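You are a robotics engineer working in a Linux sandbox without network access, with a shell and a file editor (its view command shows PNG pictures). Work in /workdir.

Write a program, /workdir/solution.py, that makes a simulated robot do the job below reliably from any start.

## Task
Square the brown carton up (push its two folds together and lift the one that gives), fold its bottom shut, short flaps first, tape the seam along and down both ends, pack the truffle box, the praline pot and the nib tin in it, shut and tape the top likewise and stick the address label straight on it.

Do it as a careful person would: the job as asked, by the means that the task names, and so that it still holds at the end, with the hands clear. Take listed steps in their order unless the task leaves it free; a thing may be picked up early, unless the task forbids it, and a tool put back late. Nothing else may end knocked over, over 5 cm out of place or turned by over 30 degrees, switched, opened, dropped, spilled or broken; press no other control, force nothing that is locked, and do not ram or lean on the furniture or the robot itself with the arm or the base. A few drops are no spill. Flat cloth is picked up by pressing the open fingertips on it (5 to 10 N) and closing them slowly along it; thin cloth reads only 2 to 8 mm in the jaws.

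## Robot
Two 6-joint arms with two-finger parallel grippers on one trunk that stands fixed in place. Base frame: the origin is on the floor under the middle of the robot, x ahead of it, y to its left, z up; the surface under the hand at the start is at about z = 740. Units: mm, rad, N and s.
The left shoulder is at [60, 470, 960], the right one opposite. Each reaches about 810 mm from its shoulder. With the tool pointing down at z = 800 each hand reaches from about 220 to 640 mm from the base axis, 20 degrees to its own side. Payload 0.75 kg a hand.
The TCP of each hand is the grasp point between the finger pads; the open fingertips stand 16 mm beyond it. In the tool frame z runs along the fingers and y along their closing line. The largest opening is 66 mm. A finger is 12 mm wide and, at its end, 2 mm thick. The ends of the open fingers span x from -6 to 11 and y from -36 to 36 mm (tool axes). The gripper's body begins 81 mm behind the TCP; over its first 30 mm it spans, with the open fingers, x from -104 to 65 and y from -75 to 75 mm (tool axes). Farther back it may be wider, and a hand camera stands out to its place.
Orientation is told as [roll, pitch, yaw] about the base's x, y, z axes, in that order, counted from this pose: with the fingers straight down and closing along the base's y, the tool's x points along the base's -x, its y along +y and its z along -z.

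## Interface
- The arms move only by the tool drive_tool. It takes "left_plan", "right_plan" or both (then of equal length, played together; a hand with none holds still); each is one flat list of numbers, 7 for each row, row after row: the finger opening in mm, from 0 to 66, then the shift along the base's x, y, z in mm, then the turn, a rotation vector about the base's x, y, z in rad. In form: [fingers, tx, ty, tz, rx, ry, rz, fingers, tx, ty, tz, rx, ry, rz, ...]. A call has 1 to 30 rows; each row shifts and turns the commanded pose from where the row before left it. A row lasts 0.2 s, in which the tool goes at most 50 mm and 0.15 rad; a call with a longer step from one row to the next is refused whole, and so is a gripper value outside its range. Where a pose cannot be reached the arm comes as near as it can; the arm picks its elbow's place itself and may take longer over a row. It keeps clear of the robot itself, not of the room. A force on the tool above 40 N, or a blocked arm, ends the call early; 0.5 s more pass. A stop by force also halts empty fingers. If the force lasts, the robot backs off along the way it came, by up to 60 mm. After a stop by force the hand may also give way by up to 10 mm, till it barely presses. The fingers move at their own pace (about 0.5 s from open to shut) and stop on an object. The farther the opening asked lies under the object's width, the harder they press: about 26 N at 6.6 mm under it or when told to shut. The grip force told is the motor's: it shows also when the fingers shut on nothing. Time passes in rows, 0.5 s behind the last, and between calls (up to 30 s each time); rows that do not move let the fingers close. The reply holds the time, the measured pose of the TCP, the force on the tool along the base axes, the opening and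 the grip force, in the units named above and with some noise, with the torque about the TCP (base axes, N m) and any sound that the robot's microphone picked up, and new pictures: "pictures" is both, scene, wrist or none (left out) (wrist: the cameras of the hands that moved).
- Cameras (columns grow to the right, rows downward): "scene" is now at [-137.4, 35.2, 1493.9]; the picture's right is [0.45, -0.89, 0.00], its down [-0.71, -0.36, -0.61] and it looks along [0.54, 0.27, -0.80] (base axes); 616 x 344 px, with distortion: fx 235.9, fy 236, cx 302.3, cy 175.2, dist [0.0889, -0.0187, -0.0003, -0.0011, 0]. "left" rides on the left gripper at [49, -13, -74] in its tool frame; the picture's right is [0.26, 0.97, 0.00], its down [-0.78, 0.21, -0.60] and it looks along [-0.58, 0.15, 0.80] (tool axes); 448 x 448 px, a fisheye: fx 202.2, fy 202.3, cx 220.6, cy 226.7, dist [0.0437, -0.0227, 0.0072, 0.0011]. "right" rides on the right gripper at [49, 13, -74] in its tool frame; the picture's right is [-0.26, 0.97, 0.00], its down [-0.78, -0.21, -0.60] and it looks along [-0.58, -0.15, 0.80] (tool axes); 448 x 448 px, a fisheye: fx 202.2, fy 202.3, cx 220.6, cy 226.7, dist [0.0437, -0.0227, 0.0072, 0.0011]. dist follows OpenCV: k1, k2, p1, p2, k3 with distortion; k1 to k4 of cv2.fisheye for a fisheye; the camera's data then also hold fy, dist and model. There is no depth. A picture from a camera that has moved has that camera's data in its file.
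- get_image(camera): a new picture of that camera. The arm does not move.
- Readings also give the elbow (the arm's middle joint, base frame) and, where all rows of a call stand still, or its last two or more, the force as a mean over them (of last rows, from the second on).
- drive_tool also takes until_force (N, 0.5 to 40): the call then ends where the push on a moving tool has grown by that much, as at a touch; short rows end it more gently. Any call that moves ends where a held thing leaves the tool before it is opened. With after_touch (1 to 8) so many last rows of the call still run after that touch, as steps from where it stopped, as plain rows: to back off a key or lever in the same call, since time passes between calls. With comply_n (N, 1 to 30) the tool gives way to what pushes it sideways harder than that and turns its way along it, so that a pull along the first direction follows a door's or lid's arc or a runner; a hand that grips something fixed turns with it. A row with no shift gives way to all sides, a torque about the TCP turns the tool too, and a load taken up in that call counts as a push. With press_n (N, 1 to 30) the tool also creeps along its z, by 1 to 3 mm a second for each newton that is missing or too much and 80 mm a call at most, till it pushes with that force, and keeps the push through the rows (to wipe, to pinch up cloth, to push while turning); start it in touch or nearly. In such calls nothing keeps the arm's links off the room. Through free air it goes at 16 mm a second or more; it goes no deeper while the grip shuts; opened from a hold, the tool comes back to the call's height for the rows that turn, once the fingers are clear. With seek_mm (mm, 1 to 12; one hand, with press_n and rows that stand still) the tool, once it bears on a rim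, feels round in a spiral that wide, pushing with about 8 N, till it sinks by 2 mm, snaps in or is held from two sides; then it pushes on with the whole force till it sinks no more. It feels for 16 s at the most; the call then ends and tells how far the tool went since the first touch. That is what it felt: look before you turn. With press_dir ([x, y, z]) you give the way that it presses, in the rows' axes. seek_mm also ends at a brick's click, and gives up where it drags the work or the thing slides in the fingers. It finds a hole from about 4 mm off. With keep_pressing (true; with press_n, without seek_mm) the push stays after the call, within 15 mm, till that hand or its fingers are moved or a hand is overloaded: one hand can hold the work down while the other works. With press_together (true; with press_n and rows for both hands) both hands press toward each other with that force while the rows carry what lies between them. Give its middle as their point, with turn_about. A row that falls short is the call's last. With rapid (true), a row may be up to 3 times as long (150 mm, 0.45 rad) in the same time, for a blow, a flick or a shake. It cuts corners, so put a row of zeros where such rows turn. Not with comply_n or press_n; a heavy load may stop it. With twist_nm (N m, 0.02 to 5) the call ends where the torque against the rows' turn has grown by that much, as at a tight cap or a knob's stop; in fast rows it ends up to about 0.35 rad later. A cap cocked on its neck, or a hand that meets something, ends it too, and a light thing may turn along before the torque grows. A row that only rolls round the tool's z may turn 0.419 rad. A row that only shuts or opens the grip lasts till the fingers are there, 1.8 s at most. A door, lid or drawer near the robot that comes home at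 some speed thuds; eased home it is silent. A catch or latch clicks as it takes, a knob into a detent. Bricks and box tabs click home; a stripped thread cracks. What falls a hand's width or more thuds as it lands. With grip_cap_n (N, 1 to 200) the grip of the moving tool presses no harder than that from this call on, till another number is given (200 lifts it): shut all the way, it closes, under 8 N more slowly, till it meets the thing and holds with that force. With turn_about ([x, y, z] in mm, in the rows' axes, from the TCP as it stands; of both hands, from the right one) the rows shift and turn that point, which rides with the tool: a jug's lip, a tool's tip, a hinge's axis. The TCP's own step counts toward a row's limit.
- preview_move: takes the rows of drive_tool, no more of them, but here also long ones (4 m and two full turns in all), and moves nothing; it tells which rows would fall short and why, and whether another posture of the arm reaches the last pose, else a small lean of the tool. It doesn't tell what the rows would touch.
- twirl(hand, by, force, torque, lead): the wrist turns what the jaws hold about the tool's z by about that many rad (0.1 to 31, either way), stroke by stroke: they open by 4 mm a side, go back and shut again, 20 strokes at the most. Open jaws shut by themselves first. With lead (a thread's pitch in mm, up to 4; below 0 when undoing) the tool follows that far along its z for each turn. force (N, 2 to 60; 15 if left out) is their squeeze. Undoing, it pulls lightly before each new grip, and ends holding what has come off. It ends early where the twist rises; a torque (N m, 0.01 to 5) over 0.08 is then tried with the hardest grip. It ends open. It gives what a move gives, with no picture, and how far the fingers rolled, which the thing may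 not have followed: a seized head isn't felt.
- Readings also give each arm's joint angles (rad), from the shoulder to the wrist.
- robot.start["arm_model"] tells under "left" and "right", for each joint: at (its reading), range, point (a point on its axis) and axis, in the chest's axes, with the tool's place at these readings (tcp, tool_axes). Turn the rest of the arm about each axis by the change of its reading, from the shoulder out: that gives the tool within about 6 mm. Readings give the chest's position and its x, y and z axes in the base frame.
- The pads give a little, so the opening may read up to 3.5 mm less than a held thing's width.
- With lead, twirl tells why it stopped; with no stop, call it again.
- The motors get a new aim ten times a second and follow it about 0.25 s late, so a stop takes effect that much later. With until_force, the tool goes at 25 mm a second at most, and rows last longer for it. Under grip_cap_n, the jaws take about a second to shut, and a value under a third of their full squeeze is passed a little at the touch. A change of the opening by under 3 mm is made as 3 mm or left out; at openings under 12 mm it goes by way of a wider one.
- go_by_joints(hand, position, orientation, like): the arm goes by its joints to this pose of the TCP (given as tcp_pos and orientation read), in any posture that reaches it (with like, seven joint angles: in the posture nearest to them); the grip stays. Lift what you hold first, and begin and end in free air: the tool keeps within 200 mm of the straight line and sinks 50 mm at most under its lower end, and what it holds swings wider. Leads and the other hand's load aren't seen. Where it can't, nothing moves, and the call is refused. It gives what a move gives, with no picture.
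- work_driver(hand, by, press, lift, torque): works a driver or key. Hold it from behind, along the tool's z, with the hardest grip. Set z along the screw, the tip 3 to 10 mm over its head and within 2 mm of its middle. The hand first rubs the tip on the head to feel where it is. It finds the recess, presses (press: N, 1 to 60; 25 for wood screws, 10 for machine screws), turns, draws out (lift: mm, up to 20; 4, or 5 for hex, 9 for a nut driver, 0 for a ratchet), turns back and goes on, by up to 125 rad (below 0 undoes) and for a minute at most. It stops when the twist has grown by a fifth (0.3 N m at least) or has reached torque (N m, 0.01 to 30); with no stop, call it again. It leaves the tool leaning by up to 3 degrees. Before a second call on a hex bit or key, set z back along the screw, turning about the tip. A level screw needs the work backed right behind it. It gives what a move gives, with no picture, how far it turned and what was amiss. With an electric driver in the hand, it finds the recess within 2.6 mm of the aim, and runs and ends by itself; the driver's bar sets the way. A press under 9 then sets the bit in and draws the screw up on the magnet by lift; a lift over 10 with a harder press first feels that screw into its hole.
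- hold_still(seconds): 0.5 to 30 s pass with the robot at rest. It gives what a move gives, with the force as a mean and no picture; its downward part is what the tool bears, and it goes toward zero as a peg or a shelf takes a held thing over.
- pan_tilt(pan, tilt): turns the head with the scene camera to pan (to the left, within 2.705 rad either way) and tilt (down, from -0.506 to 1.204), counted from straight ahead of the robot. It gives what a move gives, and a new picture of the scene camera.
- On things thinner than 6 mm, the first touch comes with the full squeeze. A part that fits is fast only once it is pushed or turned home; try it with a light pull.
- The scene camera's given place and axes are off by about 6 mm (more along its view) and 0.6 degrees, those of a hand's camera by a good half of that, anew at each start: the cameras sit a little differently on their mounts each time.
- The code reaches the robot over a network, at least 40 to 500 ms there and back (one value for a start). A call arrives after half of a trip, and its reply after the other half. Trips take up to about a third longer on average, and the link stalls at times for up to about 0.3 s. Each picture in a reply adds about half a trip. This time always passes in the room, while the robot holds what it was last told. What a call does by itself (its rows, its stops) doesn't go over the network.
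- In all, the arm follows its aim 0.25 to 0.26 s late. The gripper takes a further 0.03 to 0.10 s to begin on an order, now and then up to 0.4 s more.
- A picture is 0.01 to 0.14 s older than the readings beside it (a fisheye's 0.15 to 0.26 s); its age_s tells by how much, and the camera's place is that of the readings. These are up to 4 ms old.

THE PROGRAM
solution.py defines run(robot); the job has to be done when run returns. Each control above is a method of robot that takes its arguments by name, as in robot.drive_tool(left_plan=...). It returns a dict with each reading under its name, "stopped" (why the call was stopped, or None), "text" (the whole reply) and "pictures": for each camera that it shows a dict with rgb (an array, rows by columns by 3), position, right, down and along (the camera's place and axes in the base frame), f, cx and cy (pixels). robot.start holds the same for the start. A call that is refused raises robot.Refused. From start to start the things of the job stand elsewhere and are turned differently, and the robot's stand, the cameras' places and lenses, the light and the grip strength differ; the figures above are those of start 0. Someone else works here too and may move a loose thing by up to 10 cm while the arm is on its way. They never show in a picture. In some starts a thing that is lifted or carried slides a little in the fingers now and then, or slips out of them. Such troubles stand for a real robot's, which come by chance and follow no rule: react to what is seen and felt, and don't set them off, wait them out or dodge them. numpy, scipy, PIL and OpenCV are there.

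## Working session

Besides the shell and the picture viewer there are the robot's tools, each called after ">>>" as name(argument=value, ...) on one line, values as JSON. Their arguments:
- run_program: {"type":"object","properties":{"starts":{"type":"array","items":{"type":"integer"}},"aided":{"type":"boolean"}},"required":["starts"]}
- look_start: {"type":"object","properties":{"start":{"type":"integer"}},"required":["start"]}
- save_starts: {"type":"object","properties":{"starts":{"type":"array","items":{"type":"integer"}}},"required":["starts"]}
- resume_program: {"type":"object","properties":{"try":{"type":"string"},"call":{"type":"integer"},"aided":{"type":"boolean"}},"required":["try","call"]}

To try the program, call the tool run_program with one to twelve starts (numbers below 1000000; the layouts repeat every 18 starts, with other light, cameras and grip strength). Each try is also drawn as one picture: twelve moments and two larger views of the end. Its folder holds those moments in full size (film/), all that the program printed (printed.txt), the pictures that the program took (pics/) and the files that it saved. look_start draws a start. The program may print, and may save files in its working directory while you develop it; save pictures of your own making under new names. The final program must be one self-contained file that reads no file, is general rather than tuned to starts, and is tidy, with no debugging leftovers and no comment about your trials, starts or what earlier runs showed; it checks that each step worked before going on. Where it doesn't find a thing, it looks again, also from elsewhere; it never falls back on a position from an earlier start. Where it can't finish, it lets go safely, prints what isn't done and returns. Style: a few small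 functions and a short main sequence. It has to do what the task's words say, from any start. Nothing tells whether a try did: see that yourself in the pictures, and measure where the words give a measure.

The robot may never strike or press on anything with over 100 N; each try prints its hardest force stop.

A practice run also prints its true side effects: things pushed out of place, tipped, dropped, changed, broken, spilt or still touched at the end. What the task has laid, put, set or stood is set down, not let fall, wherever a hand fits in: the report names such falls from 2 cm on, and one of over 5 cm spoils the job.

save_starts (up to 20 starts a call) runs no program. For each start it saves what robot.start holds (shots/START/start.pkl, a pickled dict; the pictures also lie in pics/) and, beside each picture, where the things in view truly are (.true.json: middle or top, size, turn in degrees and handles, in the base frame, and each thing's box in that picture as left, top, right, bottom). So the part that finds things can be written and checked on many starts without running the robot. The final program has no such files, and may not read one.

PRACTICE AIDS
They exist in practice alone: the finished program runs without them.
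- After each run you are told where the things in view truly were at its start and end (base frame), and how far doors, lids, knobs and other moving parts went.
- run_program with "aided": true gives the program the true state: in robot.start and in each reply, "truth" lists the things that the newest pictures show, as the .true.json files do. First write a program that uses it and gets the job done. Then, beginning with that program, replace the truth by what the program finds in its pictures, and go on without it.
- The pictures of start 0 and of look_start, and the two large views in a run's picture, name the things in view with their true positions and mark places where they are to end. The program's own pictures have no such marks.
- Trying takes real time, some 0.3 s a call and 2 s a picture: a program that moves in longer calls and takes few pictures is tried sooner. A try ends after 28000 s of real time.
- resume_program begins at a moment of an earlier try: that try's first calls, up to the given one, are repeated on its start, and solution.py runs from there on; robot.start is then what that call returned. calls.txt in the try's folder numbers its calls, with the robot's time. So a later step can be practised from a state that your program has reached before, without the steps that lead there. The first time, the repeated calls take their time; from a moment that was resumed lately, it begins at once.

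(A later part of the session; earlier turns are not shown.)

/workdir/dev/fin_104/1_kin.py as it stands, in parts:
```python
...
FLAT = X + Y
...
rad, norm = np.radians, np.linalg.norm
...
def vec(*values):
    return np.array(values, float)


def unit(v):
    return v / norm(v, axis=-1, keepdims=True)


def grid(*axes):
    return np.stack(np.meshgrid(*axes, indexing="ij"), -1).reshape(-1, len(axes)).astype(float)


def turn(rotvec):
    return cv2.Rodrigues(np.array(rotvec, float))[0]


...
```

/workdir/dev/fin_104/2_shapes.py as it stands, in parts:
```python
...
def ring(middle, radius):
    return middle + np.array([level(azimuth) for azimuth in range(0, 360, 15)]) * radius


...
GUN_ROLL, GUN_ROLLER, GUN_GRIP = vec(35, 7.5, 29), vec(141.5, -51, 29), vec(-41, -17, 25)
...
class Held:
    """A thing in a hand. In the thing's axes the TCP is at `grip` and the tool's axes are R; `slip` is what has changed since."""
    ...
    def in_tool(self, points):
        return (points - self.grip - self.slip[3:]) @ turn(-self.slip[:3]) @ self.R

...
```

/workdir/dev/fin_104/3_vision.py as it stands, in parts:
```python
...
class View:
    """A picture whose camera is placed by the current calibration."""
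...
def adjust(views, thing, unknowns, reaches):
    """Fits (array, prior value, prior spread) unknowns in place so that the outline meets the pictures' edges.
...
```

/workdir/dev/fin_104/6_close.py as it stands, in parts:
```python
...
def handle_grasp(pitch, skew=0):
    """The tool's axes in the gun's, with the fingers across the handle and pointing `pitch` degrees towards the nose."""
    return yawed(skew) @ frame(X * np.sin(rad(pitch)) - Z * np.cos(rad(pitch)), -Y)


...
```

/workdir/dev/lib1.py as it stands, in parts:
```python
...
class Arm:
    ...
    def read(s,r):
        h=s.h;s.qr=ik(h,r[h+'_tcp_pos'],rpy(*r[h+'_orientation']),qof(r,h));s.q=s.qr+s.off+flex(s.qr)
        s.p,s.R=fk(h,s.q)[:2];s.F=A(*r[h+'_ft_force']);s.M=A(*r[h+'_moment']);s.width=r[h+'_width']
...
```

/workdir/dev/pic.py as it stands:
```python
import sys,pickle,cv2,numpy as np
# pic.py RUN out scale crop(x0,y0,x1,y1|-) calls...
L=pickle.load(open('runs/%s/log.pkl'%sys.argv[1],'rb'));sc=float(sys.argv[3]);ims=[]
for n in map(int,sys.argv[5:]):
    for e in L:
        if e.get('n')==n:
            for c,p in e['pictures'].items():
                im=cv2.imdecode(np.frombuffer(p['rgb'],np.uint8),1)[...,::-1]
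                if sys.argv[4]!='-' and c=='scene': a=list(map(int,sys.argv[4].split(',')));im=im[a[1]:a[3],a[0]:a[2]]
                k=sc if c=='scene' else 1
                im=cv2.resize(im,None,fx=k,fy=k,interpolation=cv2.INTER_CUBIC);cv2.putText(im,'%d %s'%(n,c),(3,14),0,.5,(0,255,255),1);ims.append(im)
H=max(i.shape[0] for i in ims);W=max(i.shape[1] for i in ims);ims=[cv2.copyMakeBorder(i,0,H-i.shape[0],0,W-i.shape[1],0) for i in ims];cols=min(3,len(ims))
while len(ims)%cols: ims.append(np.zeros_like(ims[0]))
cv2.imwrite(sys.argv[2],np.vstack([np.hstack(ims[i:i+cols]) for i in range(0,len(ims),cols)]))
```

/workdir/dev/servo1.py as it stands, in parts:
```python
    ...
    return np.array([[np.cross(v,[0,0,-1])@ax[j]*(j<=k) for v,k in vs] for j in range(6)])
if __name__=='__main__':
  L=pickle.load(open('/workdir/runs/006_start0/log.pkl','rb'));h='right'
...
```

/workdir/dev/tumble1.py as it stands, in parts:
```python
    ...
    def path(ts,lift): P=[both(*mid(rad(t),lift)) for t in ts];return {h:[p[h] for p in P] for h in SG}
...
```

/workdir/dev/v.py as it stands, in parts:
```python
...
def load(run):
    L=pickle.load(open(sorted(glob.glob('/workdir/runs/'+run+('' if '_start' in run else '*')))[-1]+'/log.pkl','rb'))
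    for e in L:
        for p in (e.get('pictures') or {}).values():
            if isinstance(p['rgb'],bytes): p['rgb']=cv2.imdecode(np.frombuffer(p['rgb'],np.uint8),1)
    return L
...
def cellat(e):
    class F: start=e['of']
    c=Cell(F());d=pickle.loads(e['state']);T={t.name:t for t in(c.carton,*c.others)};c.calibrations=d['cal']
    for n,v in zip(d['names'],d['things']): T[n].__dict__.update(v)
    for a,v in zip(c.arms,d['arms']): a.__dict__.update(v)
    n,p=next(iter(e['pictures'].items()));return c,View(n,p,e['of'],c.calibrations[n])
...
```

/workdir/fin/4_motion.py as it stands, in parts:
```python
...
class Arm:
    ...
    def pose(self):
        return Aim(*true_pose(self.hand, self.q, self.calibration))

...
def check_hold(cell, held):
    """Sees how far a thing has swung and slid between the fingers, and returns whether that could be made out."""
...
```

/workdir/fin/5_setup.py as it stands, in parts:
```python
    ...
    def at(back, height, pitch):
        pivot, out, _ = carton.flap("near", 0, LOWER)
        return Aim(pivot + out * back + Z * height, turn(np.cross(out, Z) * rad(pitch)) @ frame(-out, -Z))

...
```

View /tmp/a.png

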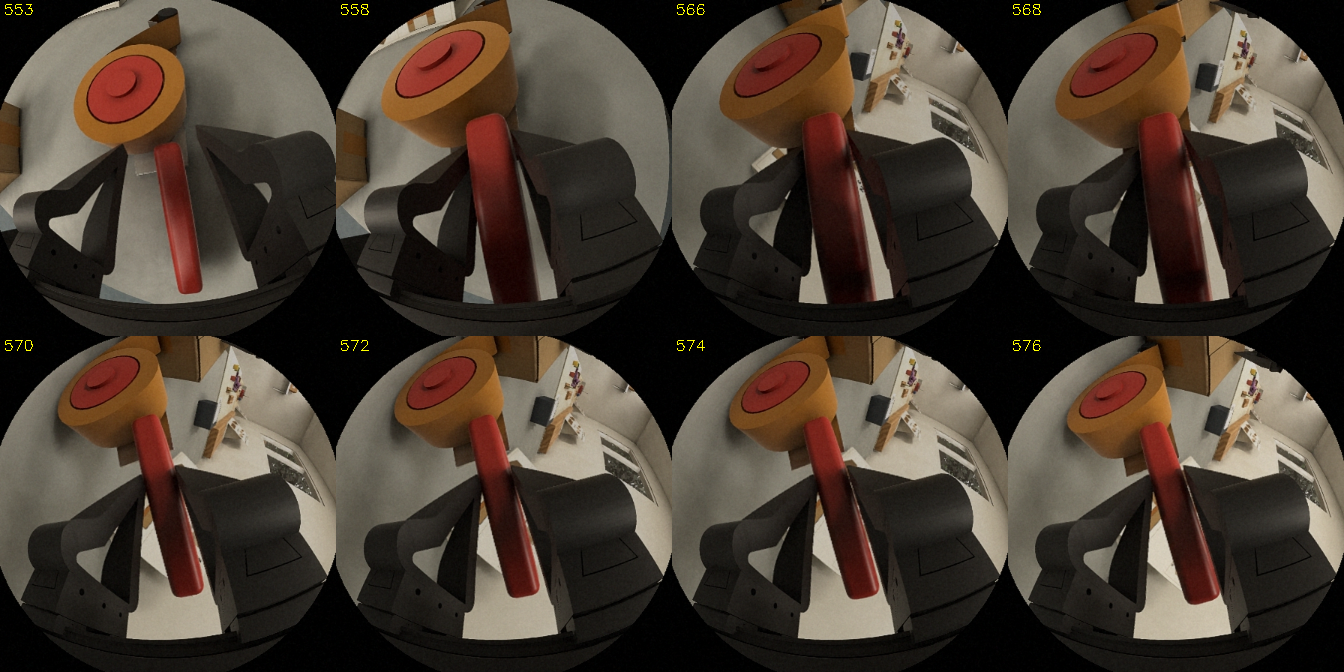

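```bash
cd /workdir; cat dev/harness.py; cat dev/build.py; cat > solution.py <<'E'
def run(robot):
    print(robot.start["text"])
    for c in ("scene", "left", "right"):
        robot.get_image(camera=c)
E
```

```text
# ================= DEV HARNESS
import pickle,sys,traceback,base64,zlib,time
np.set_printoptions(precision=1,suppress=True,linewidth=200)
LOGF=open('log.txt','w');LOG=[]
def say(*a): print(*a,file=LOGF,flush=True)
def I(v): return str(np.round(v).astype(int).tolist()).replace(' ','')
def where():
    f=sys._getframe(2);o=[]
    while f:
        if f.f_code.co_name not in('play','move','both','shift','grip','look','call','run','<listcomp>','wait','<module>','track2','run0') and f.f_globals is globals(): o.append(f.f_code.co_name)
        f=f.f_back
    return '<'.join(o[:2])
def flapline(T):
    return ' '.join('%s=%.0f'%(''.join(w[0] for w in n.split()[2:]),t['now']) for n,t in sorted(T.items()) if 'now' in t and abs(t['now'])>2.5 and 'back wall' not in n and 'right wall' not in n)
def truecarton(T):
    T={n[13:]:t for n,t in T.items() if n.startswith('brown carton')}
    th=[T[n+' wall']['now'] if n!='back' else 180-T['back wall']['now'] for n in('left','right','back') if n+' wall' in T]
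    th=rad(np.mean(th)) if th else np.pi/2;d=vec(-np.cos(th),np.sin(th),0);m=vec(d[1],-d[0],0);P=[];Q=[]
    for n,c in {'left':110*X+2*m,'right':-110*X-2*m,'front':-75*d-2*Y,'back':75*d+2*Y}.items():
        for e,w in((-1,' bottom flap'),(1,' top flap')):
            if n+w in T: P.append(c+Z*e*(44 if n in HANDS else 48));Q.append(T[n+w]['pivot'])
        w=n+' wall' if n!='front' else ''
        if w in T: P.append(c);Q.append(T[w]['centre'])
    if len(P)<4: return None
    P,Q=np.array(P),np.array(Q);R=Rotation.align_vectors(Q-Q.mean(0),P-P.mean(0))[0].as_matrix();p=Q.mean(0)-R@P.mean(0)
    return vec(p[0],p[1],heading(R[:,0]),np.degrees(th)),p,R
def trueplace(T,thing):
    if thing.name=='carton': t=truecarton(T);return t and (t[0],t[1][2])
    t=T.get({'tape gun':'red tape gun'}.get(thing.name,thing.name))
    return t and (vec(*t['centre'][:2],t['yaw']+90*(thing.name=='address label')),t['centre'][2])
class Spy:
    def __init__(s,robot): s.r=robot;s.start=robot.start;s.Refused=robot.Refused;s.n=N0;s.T={};s.cell=None;s.now={}
    def __getattr__(s,name):
        def call(**k):
            w=where()
            if FILM and name=='drive_tool' and any(f in w for f in FILM): k['pictures']='both'
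            s.n+=1;r=getattr(s.r,name)(**k);e=dict(r,n=s.n,tag=w,call=name);LOG.append(e);c=s.cell
            s.now={t['name']:t for t in r.get('truth') or []} or s.now;s.T.update(s.now)
            if name=='get_image': e['of']={k:v for k,v in c.reply.items() if k not in('pictures','truth')};e['state']=snapshot(c)
            for l in r['text'].split('\n'):
                if l and not l.startswith(('left_','right_','time_s','chest','head pan','stops so','left joints','right joints','pictures')) and name!='get_image': say('   >>',l[:200])
            if name=='drive_tool':
                o=''
                for a in c.arms:
                    if a.hand+'_plan' in k:
                        p,R=true_pose(a.hand,joint_reading(r,a.hand),a.calibration)
                        o+=' %s%s e%s F%s w%.1f'%(a.hand[0].upper(),I(p),I(p-a.goal.p),I(r[a.hand+'_ft_force']),r[a.hand+'_width'])
                t=truecarton(s.now) if k.get('pictures') else None
                say(s.n,w+o,'| '+flapline(s.now)+' '+I([*t[0],t[1][2]]) if t else '')
            return r
        return call
def snapshot(c):
    keep=lambda o,*no:{k:v for k,v in o.__dict__.items() if k not in no}
    return pickle.dumps({'cal':c.calibrations,'things':[keep(t,'patches','parts','bulk','colour','size','round') for t in(c.carton,*c.others)],'arms':[keep(a,'cell','holding') for a in c.arms],
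        'holding':[getattr(a.holding,'name',None) for a in c.arms],'cell':keep(c,'robot','reply','left','right','arms','calibrations','carton','gun','label','goods'),'names':[t.name for t in(c.carton,*c.others)]})
def restore(c,blob):
    d=pickle.loads(blob);T={t.name:t for t in(c.carton,*c.others)};c.calibrations=d['cal'];c.__dict__.update(d['cell'])
    for n,v in zip(d['names'],d['things']): T[n].__dict__.update({k:x for k,x in v.items() if k not in('colour','size','round')})
    c.goods=[g for g in c.goods if g.name in d['names']]
    for a,v,h in zip(c.arms,d['arms'],d['holding']): a.__dict__.update(v if norm(v['aim']-a.q)<.1 else {'calibration':v['calibration']});a.holding=T.get(h)
fit0=fit
def fit(views,thing,flaps=()):
    q=fit0(views,thing,flaps);t=trueplace(SPY.now,thing)
    if sys._getframe(1).f_code.co_name=='<dictcomp>' or sys._getframe(1).f_locals.get('thing',thing) is not thing: return q
    e='' if not t else 'err %s z%.0f'%(np.round(np.r_[(thing.place-t[0])[:2],wrap((thing.place-t[0])[2:],180)*(thing.spread[2:]>0)],1),t[1])
    say('  %d fit'%SPY.n,views.name[0],thing.name,I(thing.place),'q',I(q*100),e,*(['flaps',I([thing.flaps[f,UPPER][0] for f in flaps]),flapline(SPY.now)] if flaps else []));return q
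def roller_truth(gun):
    t=SPY.now.get('red tape gun')
    if not t or 'handles' not in t: return ''
    C=vec(*t['centre']);d=unit(C-t['handles'][0]);w=gun.at(Z)-gun.at(0*Z);w=unit(w-d*(d@w));G=np.c_[d,np.cross(w,d),w]@turn(-Z*rad(10.3))
    return 'vs truth '+I((gun.at(GUN_ROLLER)-C-G@(GUN_ROLLER*FLAT))@SPY.cell.carton.pose[1])
def adjust(views,thing,unknowns,reaches,f=adjust):
    q=f(views,thing,unknowns,reaches)
    if isinstance(thing,Held):
        c=SPY.cell;t=SPY.now.get(thing.thing.name)
        say('      held',I(q*100),'slip',I(thing.slip*[57,57,57,1,1,1]),*(['roller',I((thing.at(GUN_ROLLER)-c.carton.top())@c.carton.pose[1]),roller_truth(thing)] if thing.thing is c.gun else
            ['vs truth',I(thing.at(Z*thing.thing.size[2]/2)-t['centre']),'tilt',t['tilt']] if t else []))
    return q
if 'is_taped' in globals():
    def is_taped(view,carton,spots,f=is_taped):
        m=np.array(spots);m=grid(m[:1,0],range(-5,-70,-5)) if m[0,1] else grid(range(-105,106,15),[0])
        rgb=sample(view.rgb,view.project(np.array([[carton.top(a,far,up) for far in(0,-42,42)] for a,up in m])));w=np.log(rgb[...,0]/rgb[...,2])
        say('    tape',view.name,I(100*(w[:,0]-w[:,1:].min(1))));return f(view,carton,spots)
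run0=run;cell0=Cell.__init__
def init(c,robot):
    cell0(c,robot);robot.cell=c
    if STATE: restore(c,zlib.decompress(base64.b64decode(STATE)))
Cell.__init__=init
def spied(i,step):
    def go(cell):
        if not any(e.get('step')==i for e in LOG): pickle.dump((SPY.n,snapshot(cell)),open('state%d.pkl'%i,'wb'))
        LOG.append({'step':i});say('== step',i,STEPS0[i][0],'call',SPY.n,'cpu %.0f'%time.process_time())
        try: step(cell)
        except Exception: say(''.join(traceback.format_exc().splitlines(True)[-7:]));raise
    return go
STEPS0=list(STEPS);STEPS[:]=[(n,spied(i,f)) for i,(n,f) in enumerate(STEPS0)][FIRST:LAST+1]
def run(robot):
    global SPY
    SPY=Spy(robot)
    try:
        run0(SPY)
        if LAST+1<len(STEPS0): pickle.dump((SPY.n,snapshot(SPY.cell)),open('state%d.pkl'%(LAST+1),'wb'))
    except Exception: say('ABORT',traceback.format_exc()[-300:]);print('abort')
    say('== end call',SPY.n,'cpu %.0f'%time.process_time())
    for e in LOG:
        for p in (e.get('pictures') or {}).values(): p['rgb']=cv2.imencode('.png',p['rgb'])[1].tobytes()
    pickle.dump(LOG,open('log.pkl','wb'))
# build.py final | build.py FIRST LAST [run] [film,tags] : writes solution.py
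import os,sys,glob,pickle,base64,zlib
src='\n\n\n'.join(open(f).read().strip() for f in sorted(glob.glob('/workdir/fin/[0-9]*.py')))+'\n'
a=sys.argv[1:]
if a[0]!='final':
    n0,state=0,''
    if len(a)>2 and a[2]!='-':
        run,_,at=a[2].partition('@');d=sorted(glob.glob('/workdir/runs/'+run+'*'))[-1]
        n0,blob=(int(at),[e['state'] for e in pickle.load(open(d+'/log.pkl','rb')) if e.get('n')==int(at)+1][0]) if at else pickle.load(open(d+'/state%s.pkl'%a[0],'rb'));state=base64.b64encode(zlib.compress(blob)).decode()
        print('resume',d.split('/')[-1],'call',n0)
    src+='\nFIRST,LAST,N0,FILM,STATE=%s,%s,%d,%r,%r\n'%(a[0],a[1],n0,a[3].split(',') if len(a)>3 else [],state)+open('/workdir/dev/harness.py').read()+(open(os.environ['X']).read() if 'X' in os.environ else '')
open('/workdir/solution.py','w').write(src)
```

>>> resume_program(try="104_start138", call=548)

```text
start 138: the program ran to its end; ended at 1178 s after 3 calls; force stops 1, the hardest at 40 N; side effects: order box front top is still touched; order gun is still touched; picture: runs/106_start138/film.png
truly, at the start (base frame, mm): brown carton middle [436.0, -35.0, 742.0], turned -93.0 degrees; truffle box middle [446.0, 242.0, 757.0], turned 88.0 degrees; brown carton inside top [394.0, -33.0, 818.0], turned -93.0 degrees; praline pot middle [361.0, 165.0, 773.0], turned -37.0 degrees; nib tin middle [335.0, 306.0, 776.0], turned -50.0 degrees; address label middle [615.0, 200.0, 815.0], turned -90.0 degrees; brown carton front bottom flap middle [350.0, -31.0, 742.0], turned to 0.0 degrees (shut 90.0, open 0.0); brown carton left bottom flap middle [355.0, 4.0, 748.0], turned to 0.0 degrees (shut 90.0, open 0.0); brown carton back bottom flap middle [342.0, -180.0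, 751.0], turned to 0.0 degrees (shut 90.0, open 0.0); brown carton left wall middle [438.0, 0.0, 748.0], turned to 2.0 degrees (shut 90.0, open 0.0); brown carton back wall middle [428.0, -185.0, 751.0], turned to 178.0 degrees (shut 90.0, open 0.0); brown carton left top flap middle [520.0, -4.0, 748.0], turned to 0.0 degrees (shut 90.0, open 0.0); brown carton front top flap middle [522.0, -40.0, 742.0], turned to 0.0 degrees (shut 90.0, open 0.0); brown carton back top flap middle [514.0, -189.0, 751.0], turned to 0.0 degrees (shut 90.0, open 0.0); label feeder middle [641.0, 200.0, 777.0], turned -90.0 degrees
truly, at the end (base frame, mm): brown carton middle [430.0, -83.0, 790.0], turned -51.0 degrees; truffle box middle [390.0, -149.0, 763.0], turned -141.0 degrees; praline pot middle [377.0, -93.0, 780.0], turned 2.0 degrees; address label middle [615.0, 200.0, 815.0], turned -90.0 degrees; brown carton front top flap middle [400.0, -107.0, 843.0], turned to 83.2 degrees (shut 90.0, open 0.0); brown carton back top flap middle [342.0, -158.0, 841.0], turned to 85.9 degrees (shut 90.0, open 0.0); brown carton right top flap middle [417.0, -190.0, 834.0], turned to 89.5 degrees (shut 90.0, open 0.0); brown carton left top flap middle [325.0, -75.0, 835.0], turned to 89.4 degrees (shut 90.0, open 0.0); brown carton back wall middle [312.0, -182.0, 790.0], turned to 91.2 degrees (shut 90.0, open 0.0); red tape gun middle [457.0, -218.0, 916.0], turned -60.0 degrees; brown carton right wall middle [441.0, -220.0, 790.0], turned to 88.8 degrees (shut 90.0, open 0.0); brown carton right bottom flap middle [417.0, -190.0, 745.0], turned to 89.7 degrees (shut 90.0, open 0.0); brown carton left wall middle [301.0, -45.0, 790.0], turned to 88.8 degrees (shut 90.0, open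 0.0); label feeder middle [641.0, 200.0, 777.0], turned -90.0 degrees
truly, parts that move: brown carton front bottom flap turns from 90 (shut) to 0 (open) degrees: 0 at the start, 0 to 90.3 on the way, 90 at the end; brown carton left bottom flap turns from 90 (shut) to 0 (open) degrees: 0 at the start, 0 to 149.7 on the way, 89.7 at the end; brown carton back bottom flap turns from 90 (shut) to 0 (open) degrees: 0 at the start, 0 to 90.3 on the way, 90 at the end; brown carton left wall turns from 90 (shut) to 0 (open) degrees: 2 at the start, 2 to 135 on the way, 88.8 at the end; brown carton back wall turns from 90 (shut) to 0 (open) degrees: 178 at the start, 45 to 178 on the way, 91.2 at the end; brown carton left top flap turns from 90 (shut) to 0 (open) degrees: 0 at the start, -1.1 to 99.9 on the way, 89.4 at the end; brown carton front top flap turns from 90 (shut) to 0 (open) degrees: 0 at the start, -0.3 to 90.3 on the way, 83.2 at the end; brown carton back top flap turns from 90 (shut) to 0 (open) degrees: 0 at the start, -1.3 to 90.7 on the way, 85.9 at the end
time_s: 1177.1
left_tcp_pos: [390.1, -141.6, 856.4]
left_orientation: [0.04, -0.831, -0.986]
left_ft_force: [-3.1, 4.7, 2.1]
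left_moment: [0.18, -0.11, 0.05]
left_width: 65.9
left_finger_force: 0.1
left_joint angles: [1.114, 0.892, 0.0, 1.059, -0.361, 0.389, 0.422]
left_elbow: [179.0, 226.8, 1102.0]
right_tcp_pos: [414.8, -180.3, 987.8]
right_orientation: [-0.38, -0.653, 0.794]
right_ft_force: [2.1, -1.0, 1.6]
right_moment: [-0.32, -0.22, -0.13]
right_width: 24.4
right_finger_force: 28.5
right_joint angles: [0.864, 0.033, 0.0, 1.958, -0.733, 0.658, 0.679]
right_elbow: [105.2, -417.1, 1258.1]
left joints allow a turn about the tool's z of: [3.491, -2.618]
chest position: [0.1, 0.1, 960.0]
chest axes: [[1.0, 0.0, 0.0], [0.0, 1.0, 0.0], [0.0, 0.0, 1.0]]
head pan, tilt: [0.0, 0.949]
stops so far: 1, the hardest at 40 N
stopped in row 5 (left hand): the force on the tool passed its limit at 40 N (the readings are from after the stop) (hand on the other arm); the commanded pose is now the measured one
```

```bash
cd /workdir && cp dev/solution_104.py solution.py; cat dev/hub.py; cat dev/v.py; cat runs/104_start138/pics/570_right.json; grep -h "held" runs/10[05]_start*/log.txt | grep roller | awk '{print $2}' | tr -d '[]' | sort -n | uniq -c | awk '{printf "%s:%s ",$2,$1}'
```

```text
exec(open('/workdir/dev/v.py').read())
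for run in sys.argv[1:]:
    L=load(run);Q=[];E=[];g=None;now={}
    for e in L:
        now={t['name']:t for t in e.get('truth') or []} or now
        if e.get('call')!='get_image' or not e['tag'].startswith('check_hold') or not ('take_gun' in e['tag'] or 'roll' in e['tag'] or 'run_tape' in e['tag']): continue
        c,v=cellat(e)
        if 'take_gun' in e['tag']: g=Held(c.right,c.gun,GUN_GRIP,handle_grasp(53),50);g.slack,g.colour,g.parts=0,'hub',[ring(GUN_ROLL+Z*25.5,37)]
        g.arm=c.right;c.look=lambda h:v;check_hold(c,g)
        Q.append(adjust([v],copy(g),[(g.slip,g.slip.copy(),g.spread/100)],(3,))[0]);t=now.get('red tape gun')
        if t and 'handles' in t and 'take_gun' not in e['tag']:
            C=vec(*t['centre']);d=unit(C-t['handles'][0]);w=g.at(Z)-g.at(0*Z);w=unit(w-d*(d@w));G=np.c_[d,np.cross(w,d),w]@turn(-Z*rad(10.3))
            E.append((g.at(GUN_ROLLER)-C-G@(GUN_ROLLER*FLAT))@c.carton.pose[1])
    print(run,len(Q),'min q',np.sort(Q)[:3],'err',np.mean(E,0).round(1),np.std(E,0).round(1))
# offline access to the final modules
import glob,pickle,sys,os,time
for f in sorted(glob.glob('/workdir/fin/[0-9]*.py')): exec(compile(open(f).read(),f,'exec'))
np.set_printoptions(precision=2,suppress=True,linewidth=180)
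def load(run):
    L=pickle.load(open(sorted(glob.glob('/workdir/runs/'+run+('' if '_start' in run else '*')))[-1]+'/log.pkl','rb'))
    for e in L:
        for p in (e.get('pictures') or {}).values():
            if isinstance(p['rgb'],bytes): p['rgb']=cv2.imdecode(np.frombuffer(p['rgb'],np.uint8),1)
    return L
def truths(L):
    T={}
    for r in L:
        for t in r.get('truth') or []: T[t['name']]=t
    return T
def newcal(): return {n:np.zeros(17) for n in('left','right','scene')}
def draw(view,thing,reach=3,k=2):
    im=cv2.resize(view.picture['rgb'][:,:,::-1],None,fx=k,fy=k,interpolation=cv2.INTER_CUBIC);S=thing.solids();m,n=outline(view,S)
    for u in view.project(between(np.vstack(S),m)): cv2.circle(im,tuple(np.int32((u+.5)*k)),1,(255,0,0),-1)
    for u in match(view,thing,reach)[1]: cv2.circle(im,tuple(np.int32((u+.5)*k)),1,(0,255,0),-1)
    return im
def mont(ims,n=3,S=440,f='/tmp/m.png'):
    ims=[cv2.resize(i,(S,int(S*ims[0].shape[0]/ims[0].shape[1])),interpolation=cv2.INTER_AREA) for i in ims]
    while len(ims)%n: ims.append(ims[0]*0)
    cv2.imwrite(f,np.vstack([np.hstack(ims[i:i+n]) for i in range(0,len(ims),n)]))

def flatview(run):
    L=load(run);T=truths(L);t=T['brown carton left wall'];b=T['brown carton back wall']
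    yaw=np.mean([heading(vec(*T['brown carton %s top flap'%n]['handles'][0])-T['brown carton %s bottom flap'%n]['pivot'])+90 for n in('left','back','front')])
    c=(vec(*t['centre'])+b['centre'])/2-level(yaw)*17.5
    C=Carton();C.place[:3]=c[0],c[1],yaw;cal=newcal()
    V=[View(n,p,r['of'],cal[n]) for r in L if 'of' in r for n,p in r['pictures'].items()]
    S=[View('scene',r['pictures']['scene'],r,cal['scene']) for r in L[1:] if 'scene' in (r.get('pictures') or {})]
    return C,cal,V,S
def shot(s):
    import json
    r=pickle.load(open('/workdir/shots/%d/start.pkl'%s,'rb'));T={}
    for f in glob.glob('/workdir/shots/%d/pics/*.true.json'%s):
        d=json.load(open(f))
        for t in (d if isinstance(d,list) else d['things']): T[t['name']]=t
    return r,T
def cellat(e):
    class F: start=e['of']
    c=Cell(F());d=pickle.loads(e['state']);T={t.name:t for t in(c.carton,*c.others)};c.calibrations=d['cal']
    for n,v in zip(d['names'],d['things']): T[n].__dict__.update(v)
    for a,v in zip(c.arms,d['arms']): a.__dict__.update(v)
    n,p=next(iter(e['pictures'].items()));return c,View(n,p,e['of'],c.calibrations[n])
def shots(run,*ns):
    return [cellat(e) for e in load(run) if e.get('call')=='get_image' and (not ns or e['n'] in ns)]
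def dots(v,P,k=2,im=None,col=(255,0,0)):
    if im is None: im=cv2.resize(v.picture['rgb'][:,:,::-1],None,fx=k,fy=k,interpolation=cv2.INTER_CUBIC)
    for u in v.project(np.array(P)): cv2.circle(im,tuple(np.int32((u+.5)*k)),2,col,-1)
    return im
def crop(im,u,r=200):
    u=np.clip(np.int32(u),r,np.array(im.shape[1::-1])-r);return im[u[1]-r:u[1]+r,u[0]-r:u[0]+r]
{"position": [516.8, -479.2, 921.2], "right": [-0.0773, 0.4726, 0.8779], "down": [0.6988, -0.6025, 0.3857], "along": [0.7112, 0.6432, -0.2837], "f": 202.2, "cx": 220.6, "cy": 226.7, "fy": 202.3, "dist": [0.0437, -0.0227, 0.0072, 0.0011], "model": "fisheye", "age_s": 0.198}0:14 2:4 4:6 7:1 17:1 19:2 20:1 23:2 25:3 27:3 28:1 29:2 30:4 31:8 32:1 33:6 35:7 38:6 40:1 42:1 44:3 46:1 52:1 54:1 56:5 61:1 62:4 63:1 65:7 68:1 69:1 79:1 81:2 85:1 88:1 94:1 98:2 100:933 102:2 103:2 105:2 108:1 111:2 
```

```bash
cd /workdir && cat > dev/slid.py <<'E'
exec(open('/workdir/dev/v.py').read())
import json
L=load('105_start138')
e=[e for e in L if e.get('call')=='get_image' and 'roll' in e['tag']][-22]
c,v=cellat(e)
g=Held(c.right,c.gun,GUN_GRIP,handle_grasp(53),50);g.slack,g.colour,g.parts=0,'hub',[ring(GUN_ROLL+Z*25.5,37)]
for n in (558,566,568,570,572,574,576,578,581,583,585,587,593):
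    pic=dict(e['pictures']['right']);pic['rgb']=cv2.imread('/workdir/runs/104_start138/pics/%d_right.png'%n)[...,::-1]
    v=View('right',pic,e['of'],c.calibrations['right']);c.look=lambda h:v
    ok=check_hold(c,g);q=adjust([v],copy(g),[(g.slip,g.slip.copy(),g.spread/100)],(3,))[0]
    print(n,ok,round(q,2),(g.slip*[57,57,57,1,1,1]).round(),g.in_tool(GUN_ROLLER).round())
E
python3 dev/slid.py; grep -h "held" runs/100_start*/log.txt runs/105_start*/log.txt | grep roller | awk '$2>="[90]" || $2=="[100]" {print $4}' | tr -d '[]' | awk -F, '{s=sqrt($4*$4+$5*$5+$6*$6); print int(s/2)*2}' | sort -n | uniq -c | tr '\n' ';'
```

```text
    108 0;    568 2;    221 4;     19 6;     15 10;      4 12;      1 18;Traceback (most recent call last):
  File "/workdir/dev/slid.py", line 10, in <module>
    ok=check_hold(c,g);q=adjust([v],copy(g),[(g.slip,g.slip.copy(),g.spread/100)],(3,))[0]
  File "/workdir/fin/4_motion.py", line 238, in check_hold
    require(held.arm.loaded, f"the {held.thing.name} has slipped out")
    ~~~~~~~^^^^^^^^^^^^^^^^^^^^^^^^^^^^^^^^^^^^^^^^^^^^^^^^^^^^^^^^^^^
  File "/workdir/fin/1_kin.py", line 25, in require
    raise Trouble(complaint)
Trouble: the tape gun has slipped out
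```

```bash
cd /workdir && sed -i 's/^for n in (558/c.right.holding=g\nfor n in (558/' dev/slid.py && python3 dev/slid.py; for r in runs/100_start* runs/105_start*; do echo $r $(grep -h "held" $r/log.txt | grep roller | awk '{print $4}' | tr -d '[]' | awk -F, '{s=sqrt($4*$4+$5*$5+$6*$6); if(s>7) print $0}' | uniq | head -4); done
```

```text
558 True 1.0 [-0. -2.  2.  2. -0. -0.] [118.  29. 138.]
566 True 1.0 [-0. -0.  1.  1. -0. -0.] [113.  30. 142.]
568 True 1.0 [-0. -0.  1.  1. -0. -0.] [114.  30. 142.]
570 False 0.02 [-0. -0.  1.  1. -0. -0.] [114.  30. 142.]
572 False 0.02 [-0. -0.  1.  1. -0. -0.] [114.  30. 142.]
574 False 0.04 [-0. -0.  1.  1. -0. -0.] [114.  30. 142.]
576 False 0.25 [-0. -0.  1.  1. -0. -0.] [114.  30. 142.]
578 False 0.21 [-0. -0.  1.  1. -0. -0.] [114.  30. 142.]
581 False 0.29 [-0. -0.  1.  1. -0. -0.] [114.  30. 142.]
583 False 0.19 [-0. -0.  1.  1. -0. -0.] [114.  30. 142.]
585 False 0.15 [-0. -0.  1.  1. -0. -0.] [114.  30. 142.]
587 False 0.04 [-0. -0.  1.  1. -0. -0.] [114.  30. 142.]
593 False 0.0 [-0. -0.  1.  1. -0. -0.] [114.  30. 142.]
runs/100_start120
runs/100_start121
runs/100_start122
runs/100_start123
runs/100_start124
runs/100_start125
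runs/100_start126
runs/100_start127
runs/100_start128
runs/100_start129
runs/100_start130
runs/100_start131
runs/105_start132
runs/105_start135 0,-3,1,-9,0,-7 0,-3,0,-9,0,-6 0,-3,0,-9,0,-5 0,-3,1,-9,0,-5
runs/105_start138
runs/105_start139 -1,-3,-3,-5,0,-5 -1,-3,2,-6,0,-4
```

```bash
cd /workdir && cat > dev/hub2.py <<'E'
exec(open('/workdir/dev/v.py').read())
for run in sys.argv[1:]:
    if not os.path.exists('/workdir/runs/%s/log.pkl'%run): continue
    L=load(run);g=None;bad=[];n=0;big=0
    for e in L:
        if e.get('call')!='get_image' or not e['tag'].startswith('check_hold') or not ('take_gun' in e['tag'] or 'roll' in e['tag'] or 'run_tape' in e['tag']): continue
        try: c,v=cellat(e)
        except Exception as x: print(run,x);break
        if 'take_gun' in e['tag']: g=Held(c.right,c.gun,GUN_GRIP,handle_grasp(53),50);g.slack,g.colour,g.parts=0,'hub',[ring(GUN_ROLL+Z*25.5,37)]
        if g is None: continue
        g.arm=c.right;c.right.holding=g;c.look=lambda h:v;n+=1
        if not check_hold(c,g): bad.append((e['n'],e['tag'][11:15]))
        big=max(big,norm(g.slip[3:]))
    print(run,n,'slide %.0f'%big,bad[:6],len(bad))
E
nproc; ls runs | grep -E '^(085|087|090|091|100|105)_' | xargs -P 4 -n 4 python3 dev/hub2.py 2>&1 | sort | cut -c1-150
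```

```text
2
085_start32 56 slide 4 [] 0
085_start33 29 slide 5 [] 0
085_start34 56 slide 4 [] 0
085_start37 56 slide 6 [] 0
085_start41 57 slide 4 [] 0
085_start49 57 slide 6 [] 0
087_start36 57 slide 5 [] 0
087_start38 56 slide 3 [] 0
087_start39 56 slide 3 [] 0
087_start40 56 slide 4 [] 0
087_start42 57 slide 3 [] 0
087_start43 86 slide 4 [] 0
087_start45 57 slide 3 [] 0
087_start51 58 slide 4 [] 0
090_start44 56 slide 4 [] 0
090_start46 59 slide 4 [] 0
090_start47 58 slide 4 [] 0
090_start48 57 slide 3 [] 0
090_start53 56 slide 4 [] 0
090_start57 56 slide 3 [] 0
090_start58 57 slide 5 [] 0
090_start60 57 slide 9 [] 0
091_start56 62 slide 6 [] 0
091_start59 31 slide 7 [] 0
091_start63 64 slide 4 [] 0
091_start69 64 slide 4 [] 0
100_start120 64 slide 4 [] 0
100_start121 64 slide 3 [] 0
100_start122 32 slide 4 [] 0
100_start123 17 slide 4 [] 0
100_start124 64 slide 4 [] 0
100_start125 64 slide 4 [] 0
100_start126 63 slide 6 [] 0
100_start127 64 slide 3 [] 0
100_start128 64 slide 3 [] 0
100_start129 63 slide 6 [] 0
100_start130 65 slide 5 [(549, 'take')] 1
100_start131 62 slide 3 [] 0
105_start132 63 slide 5 [] 0
105_start135 63 slide 13 [(243, 'roll'), (245, 'roll'), (247, 'roll'), (249, 'roll'), (251, 'roll'), (253, 'roll')] 12
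105_start138 64 slide 5 [] 0
105_start139 64 slide 7 [] 0
```

```bash
cd /workdir && cat > dev/slid2.py <<'E'
exec(open('/workdir/dev/v.py').read())
L=load('105_start138')
e=[e for e in L if e.get('call')=='get_image' and 'roll' in e['tag']][-22]
c,v=cellat(e)
g=Held(c.right,c.gun,GUN_GRIP,handle_grasp(53),50);g.slack,g.colour,g.parts=0,'hub',[ring(GUN_ROLL+Z*25.5,37)];c.right.holding=g
for n in (570,576,587):
    pic=dict(e['pictures']['right']);pic['rgb']=cv2.imread('/workdir/runs/104_start138/pics/%d_right.png'%n)[...,::-1]
    v=View('right',pic,e['of'],c.calibrations['right']);out=[]
    for sw,dx,dz in grid((-.2,0,.2),(0,-15,-30),(-15,0,15,30)):
        g.slip[:]=sw*np.r_[g.R[:,1],0,0,0]+[0,0,0,dx,0,dz]
        q,=adjust([v],g,[(g.slip,g.slip*[0,1,0,1,0,1],g.spread)],(30,15,6,3,3))
        out.append((round(q,2),sw,dx,dz,(g.slip*[57,57,57,1,1,1]).round().tolist(),g.in_tool(GUN_ROLLER).round().tolist()))
    for o in sorted(out)[::-1][:5]: print(n,*o)
E
python3 dev/slid2.py
```

```text
570 1.0 0.2 -30.0 30.0 [-0.0, -11.0, 4.0, -43.0, -0.0, 24.0] [155.0, 20.0, 166.0]
570 0.94 0.2 -30.0 15.0 [-1.0, -9.0, 3.0, -39.0, -0.0, 18.0] [151.0, 23.0, 164.0]
570 0.83 0.0 -30.0 15.0 [-0.0, -9.0, 2.0, -36.0, -0.0, 16.0] [149.0, 25.0, 162.0]
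570 0.69 0.0 -30.0 0.0 [-0.0, -6.0, -1.0, -26.0, 0.0, 6.0] [140.0, 36.0, 153.0]
570 0.67 0.2 -30.0 0.0 [-0.0, -7.0, -1.0, -26.0, 0.0, 7.0] [141.0, 36.0, 153.0]
576 1.0 0.2 -30.0 30.0 [1.0, -4.0, 7.0, -42.0, -0.0, 23.0] [133.0, 7.0, 184.0]
576 1.0 0.0 -30.0 30.0 [1.0, -3.0, 7.0, -42.0, -0.0, 22.0] [133.0, 7.0, 184.0]
576 0.9 0.2 -30.0 15.0 [0.0, -2.0, 6.0, -37.0, -0.0, 17.0] [130.0, 11.0, 180.0]
576 0.83 0.0 -30.0 15.0 [0.0, -1.0, 5.0, -35.0, -0.0, 15.0] [128.0, 13.0, 179.0]
576 0.79 -0.2 -30.0 15.0 [0.0, -1.0, 5.0, -33.0, -0.0, 13.0] [127.0, 15.0, 178.0]
587 0.38 0.2 -15.0 0.0 [0.0, -9.0, 1.0, -10.0, -0.0, 3.0] [140.0, 30.0, 134.0]
587 0.33 0.2 0.0 -15.0 [0.0, -5.0, -4.0, 2.0, 0.0, -8.0] [127.0, 45.0, 124.0]
587 0.31 0.2 0.0 0.0 [0.0, -10.0, -2.0, -4.0, 0.0, -1.0] [139.0, 41.0, 122.0]
587 0.31 0.0 0.0 0.0 [0.0, -3.0, -0.0, -4.0, -0.0, -4.0] [125.0, 36.0, 138.0]
587 0.31 0.0 0.0 -15.0 [0.0, 0.0, -2.0, 3.0, 0.0, -10.0] [118.0, 41.0, 134.0]
```

```bash
cd /workdir && grep -n -E "^(23[0-9]|24[0-9]|25[0-9]|26[0-9]|27[0-9]) |held" runs/105_start135/log.txt | awk -F: '$1>0' | cut -d: -f2- | awk '/^232 /{p=1} p{print} /^272 /{exit}' | awk '/held/{if(!h)print; h=1; next}{h=0;print}' | cut -c1-120; python3 dev/pic.py 105_start135 /tmp/a.png 1 - 237 239 241 243 247 255
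```

```text
(no output)
```

View /tmp/a.png

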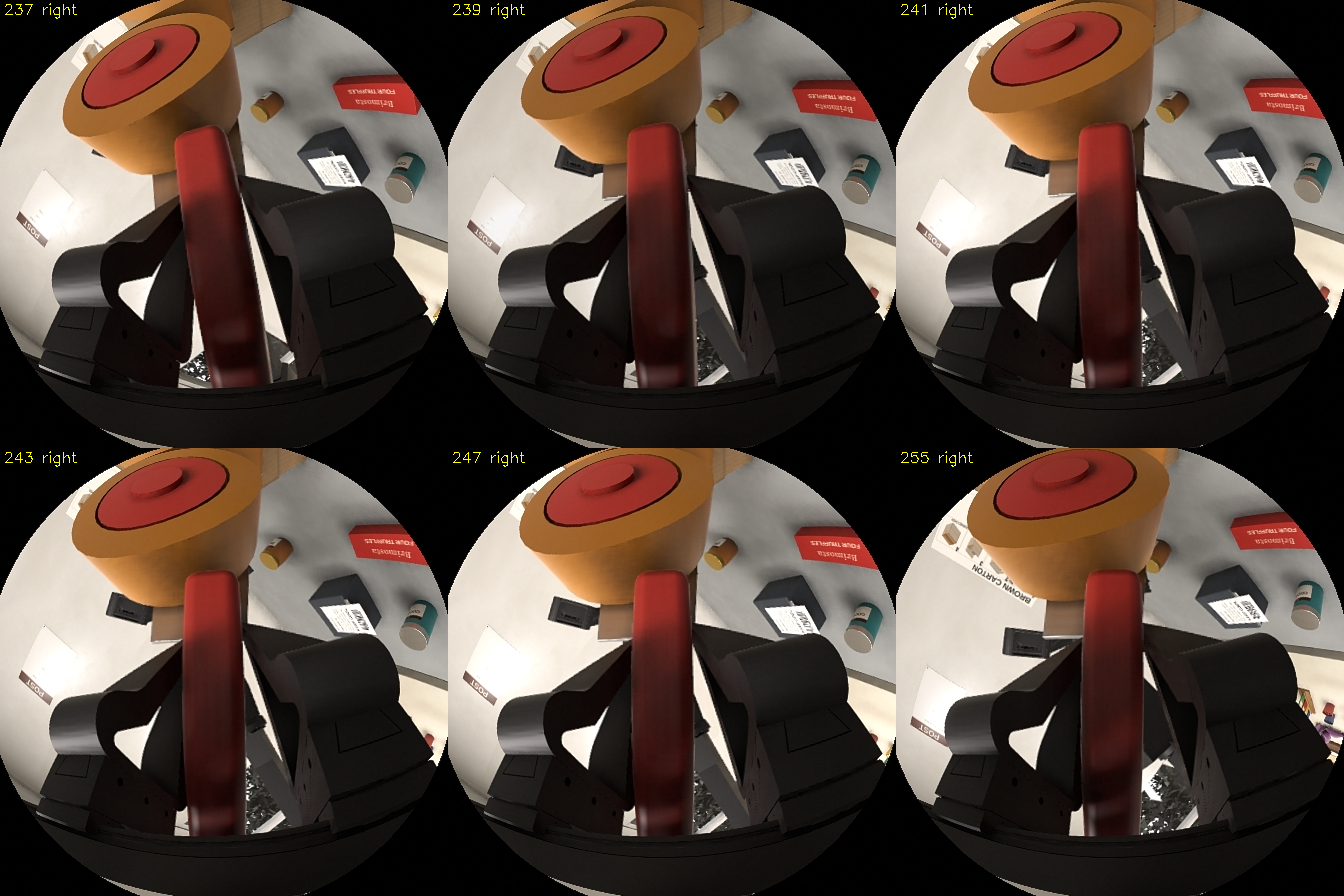

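```bash
cd /workdir && awk '/^2[23][0-9] /{p=1} p{print} /^266 /{exit}' runs/105_start135/log.txt | grep -v "rip" | awk '/held/{if(!h)print; h=1; next}{h=0;print}' | cut -c1-110 | sed -n 1,50p
```

```text
220 roll<run_tape R[421,-163,1121] e[-4,5,1] F[-2,-6,0] w21.9 
      held [100] slip [0,-5,1,-10,0,-5] roller [-41,-2,13] vs truth [-7,2,2]
222 run_tape<tape_seam L[374,-115,967] e[2,0,-6] F[5,-12,0] w65.7 
223 hold_down<run_tape L[417,-60,959] e[2,0,-3] F[-8,8,0] w0.0 
224 hold_down<run_tape L[421,-56,930] e[5,4,2] F[4,-5,19] w0.0 
225 roll<run_tape R[386,-116,1121] e[-9,11,1] F[-1,-5,1] w21.9 
      held [100] slip [0,-6,1,-10,0,-5] roller [18,-1,13] vs truth [-6,2,2]
227 roll<run_tape R[356,-75,1121] e[-9,12,1] F[-2,-7,0] w21.9 
      held [100] slip [0,-6,1,-10,0,-5] roller [67,-2,13] vs truth [-6,1,2]
229 roll<run_tape R[339,-54,1121] e[-11,13,1] F[-1,-6,3] w21.9 
      held [100] slip [0,-6,1,-10,0,-5] roller [96,-1,13] vs truth [-8,0,2]
231 roll<run_tape R[333,-50,1129] e[-16,14,-11] F[-3,-7,-8] w21.9 
      held [100] slip [0,-6,1,-10,0,-5] roller [107,7,21] vs truth [-4,1,2]
233 roll<run_tape R[263,57,1084] e[-7,13,3] F[-1,-11,-6] w21.9 
234 roll<run_tape R[257,64,1081] e[-7,13,5] F[0,-16,-7] w21.9 
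      held [100] slip [0,-6,1,-11,0,-5] roller [122,-2,31] vs truth [-6,1,5]
236 roll<run_tape R[251,72,1045] e[-5,11,-12] F[0,21,-2] w21.9 
      held [100] slip [0,-6,1,-11,0,-5] roller [131,-1,-4] vs truth [-4,1,3]
238 roll<run_tape R[261,44,1051] e[2,-14,-6] F[-1,20,-4] w23.6 
      held [100] slip [1,-6,-5,-12,0,-5] roller [122,2,-19] vs truth [-5,1,3]
240 roll<run_tape R[266,42,1054] e[7,-16,6] F[-3,18,-4] w24.3 
      held [65] slip [1,-8,-7,-8,0,-7] roller [127,7,-18] vs truth [-3,2,5]
242 roll<run_tape R[271,42,1054] e[12,-15,13] F[-3,19,-4] w24.5 
      held [35] slip [0,-13,-5,-4,0,-3] roller [124,14,-11] vs truth [-7,10,15]
244 roll<run_tape R[274,41,1047] e[14,-16,13] F[-3,14,-4] w24.9 
      held [31] slip [0,-14,-6,-4,0,-3] roller [124,15,-18] vs truth [-6,11,15]
   >> heard: snap
246 roll<run_tape R[273,41,1047] e[14,-17,18] F[-3,17,0] w24.9 
      held [31] slip [0,-14,-6,-3,0,-3] roller [123,15,-18] vs truth [-7,12,16]
248 roll<run_tape R[273,40,1037] e[14,-18,12] F[-3,17,-1] w24.9 
      held [33] slip [0,-14,-6,-4,0,-3] roller [123,16,-29] vs truth [-6,12,16]
250 roll<run_tape R[273,40,1035] e[14,-18,14] F[-4,16,-2] w24.9 
      held [31] slip [0,-14,-5,-3,0,-3] roller [122,16,-29] vs truth [-8,13,18]
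252 roll<run_tape R[273,40,1034] e[14,-18,15] F[-4,15,-1] w24.9 
      held [31] slip [0,-15,-6,-3,0,-3] roller [123,17,-31] vs truth [-6,13,16]
254 roll<run_tape R[292,18,1052] e[17,-18,14] F[-1,18,-4] w25.4 
      held [2] slip [0,-9,1,-1,0,-1] roller [104,-4,-19] vs truth [-33,-11,29]
256 roll<run_tape R[306,-2,1063] e[17,-18,13] F[-1,16,-3] w25.4 
      held [2] slip [0,-9,1,-1,0,-1] roller [104,-3,-20] vs truth [-37,-11,25]
258 roll<run_tape R[321,-21,1072] e[18,-19,12] F[-1,15,-2] w25.5 
      held [2] slip [0,-9,1,-1,0,-1] roller [106,-3,-21] vs truth [-40,-12,19]
260 roll<run_tape R[321,-14,1071] e[31,-29,5] F[-2,-6,-3] w25.4 
      held [2] slip [0,-9,1,-1,0,-1] roller [106,-3,-20] vs truth [-39,-11,20]
262 roll<run_tape R[314,3,1076] e[27,-17,0] F[-3,-10,-7] w23.9 
      held [35] slip [0,-11,-5,-2,0,-1] roller [136,2,-19] vs truth [-7,13,15]
264 roll<run_tape R[305,9,1143] e[18,-10,2] F[-1,-11,-9] w23.9 
      held [35] slip [0,-11,-5,-2,0,-2] roller [148,5,47] vs truth [-8,15,15]
266 travel<run_tape R[546,-340,1222] e[12,-4,0] F[-2,0,-3] w22.1 
```

```bash
cd /workdir && cat > dev/hub3.py <<'E'
exec(open('/workdir/dev/v.py').read())
def variant(keep,spread,starts):
    def check(view,held):
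        hinge=np.r_[held.R[:,1],0,0,0];best,slip=0.5,(before:=held.slip.copy())
        for swing,slide,reaches in starts:
            held.slip[:]=before+hinge*swing-np.r_[0,0,0,held.R[:,2]*slide]
            prior=hinge*(hinge@held.slip);prior=prior+(held.slip-prior)*keep
            share,=adjust([view],held,[(held.slip,prior,spread)],reaches)
            if share>best+0.2*(swing!=0 or slide!=0): best,slip=share,held.slip.copy()
            if best>0.75: break
        held.slip[:]=slip;return best>0.5
    return check
S0=[(0,0,(8,5,3,3))]+[(s,0,(30,15,6,3,3)) for s in (0,.2,-.2,.4)]
S1=S0+[(0,d,(30,15,6,3,3)) for d in (20,40)]
sp=vec(0.015,0.08,0.06,5,1,4)
V={'now':variant(0,sp,S0),'walk':variant(vec(0,0,1,1,0,1),sp,S1),'walk.8':variant(vec(0,0,1,1,0,1)*.85,sp,S1),'wide':variant(0,vec(0.015,0.08,0.12,12,1,10),S1)}
if __name__=='__main__':
  for run in sys.argv[1:]:
    L=load(run);now={};D=[]
    for e in L:
        now={t['name']:t for t in e.get('truth') or []} or now
        if e.get('call')=='get_image' and e['tag'].startswith('check_hold') and ('take_gun' in e['tag'] or 'roll' in e['tag'] or 'run_tape' in e['tag']): D.append((e['tag'],*cellat(e),now.get('red tape gun')))
    o=run[4:]
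    for name,f in V.items():
        E=[];bad=0
        for tag,c,v,t in D:
            if 'take_gun' in tag: g=Held(c.right,c.gun,GUN_GRIP,handle_grasp(53),50);g.slack,g.colour,g.parts=0,'hub',[ring(GUN_ROLL+Z*25.5,37)]
            g.arm=c.right;bad+=not f(v,g)
            if t and 'handles' in t and 'take_gun' not in tag:
                C=vec(*t['centre']);d=unit(C-t['handles'][0]);w=g.at(Z)-g.at(0*Z);w=unit(w-d*(d@w));G=np.c_[d,np.cross(w,d),w]@turn(-Z*rad(10.3))
                E.append((g.at(GUN_ROLLER)-C-G@(GUN_ROLLER*FLAT))@c.carton.pose[1])
        E=np.array(E);o+=' |%s %d m%s max%s'%(name,bad,np.mean(E,0).round().astype(int).tolist(),abs(E).max(0).round().astype(int).tolist())
    print(o.replace(', ',','),flush=True)
E
(ls runs | grep -E '^105_'; ls runs | grep -E '^100_start12[014569]'; echo 090_start60) | xargs -P 2 -n 3 python3 dev/hub3.py 2>&1 | sort
```

```text
start120 |now 0 m[-3,-1,0] max[6,3,4] |walk 0 m[-3,-1,0] max[5,3,4] |walk.8 0 m[-3,-1,0] max[5,3,4] |wide 0 m[-3,-1,0] max[5,3,4]
start121 |now 0 m[-5,2,1] max[8,4,4] |walk 0 m[-5,2,1] max[8,4,4] |walk.8 0 m[-5,2,1] max[8,4,4] |wide 0 m[-5,2,1] max[8,4,4]
start124 |now 0 m[-1,6,1] max[5,8,5] |walk 0 m[-1,6,1] max[5,8,5] |walk.8 0 m[-1,6,1] max[5,8,5] |wide 0 m[-1,6,1] max[5,8,5]
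start125 |now 0 m[-3,-2,1] max[6,3,3] |walk 0 m[-3,-2,1] max[5,4,3] |walk.8 0 m[-3,-2,1] max[5,3,3] |wide 0 m[-3,-2,1] max[5,4,3]
start126 |now 0 m[-9,1,1] max[13,4,5] |walk 0 m[-9,1,1] max[12,4,5] |walk.8 0 m[-9,1,1] max[12,4,5] |wide 0 m[-9,1,1] max[12,4,5]
start129 |now 0 m[2,-3,1] max[4,6,5] |walk 0 m[2,-3,1] max[4,6,5] |walk.8 0 m[2,-3,1] max[4,6,5] |wide 0 m[2,-3,1] max[4,6,5]
start132 |now 0 m[2,5,2] max[5,7,4] |walk 0 m[3,5,2] max[5,7,4] |walk.8 0 m[3,5,2] max[5,7,4] |wide 0 m[3,5,2] max[5,7,4]
start135 |now 12 m[-7,1,2] max[15,12,10] |walk 10 m[-7,0,1] max[17,11,5] |walk.8 12 m[-7,0,1] max[17,11,5] |wide 10 m[-7,0,1] max[16,12,5]
start138 |now 0 m[-8,-3,1] max[10,5,4] |walk 0 m[-7,-3,1] max[9,5,4] |walk.8 0 m[-7,-3,1] max[10,5,4] |wide 0 m[-7,-3,1] max[10,5,4]
start139 |now 0 m[-7,-1,2] max[12,4,7] |walk 0 m[-7,-2,2] max[12,4,7] |walk.8 0 m[-7,-2,2] max[12,4,7] |wide 0 m[-7,-2,2] max[12,4,6]
start60 |now 0 m[1,3,1] max[5,5,5] |walk 0 m[1,3,1] max[5,5,5] |walk.8 0 m[1,3,1] max[5,5,5] |wide 0 m[1,3,1] max[5,5,5]
```

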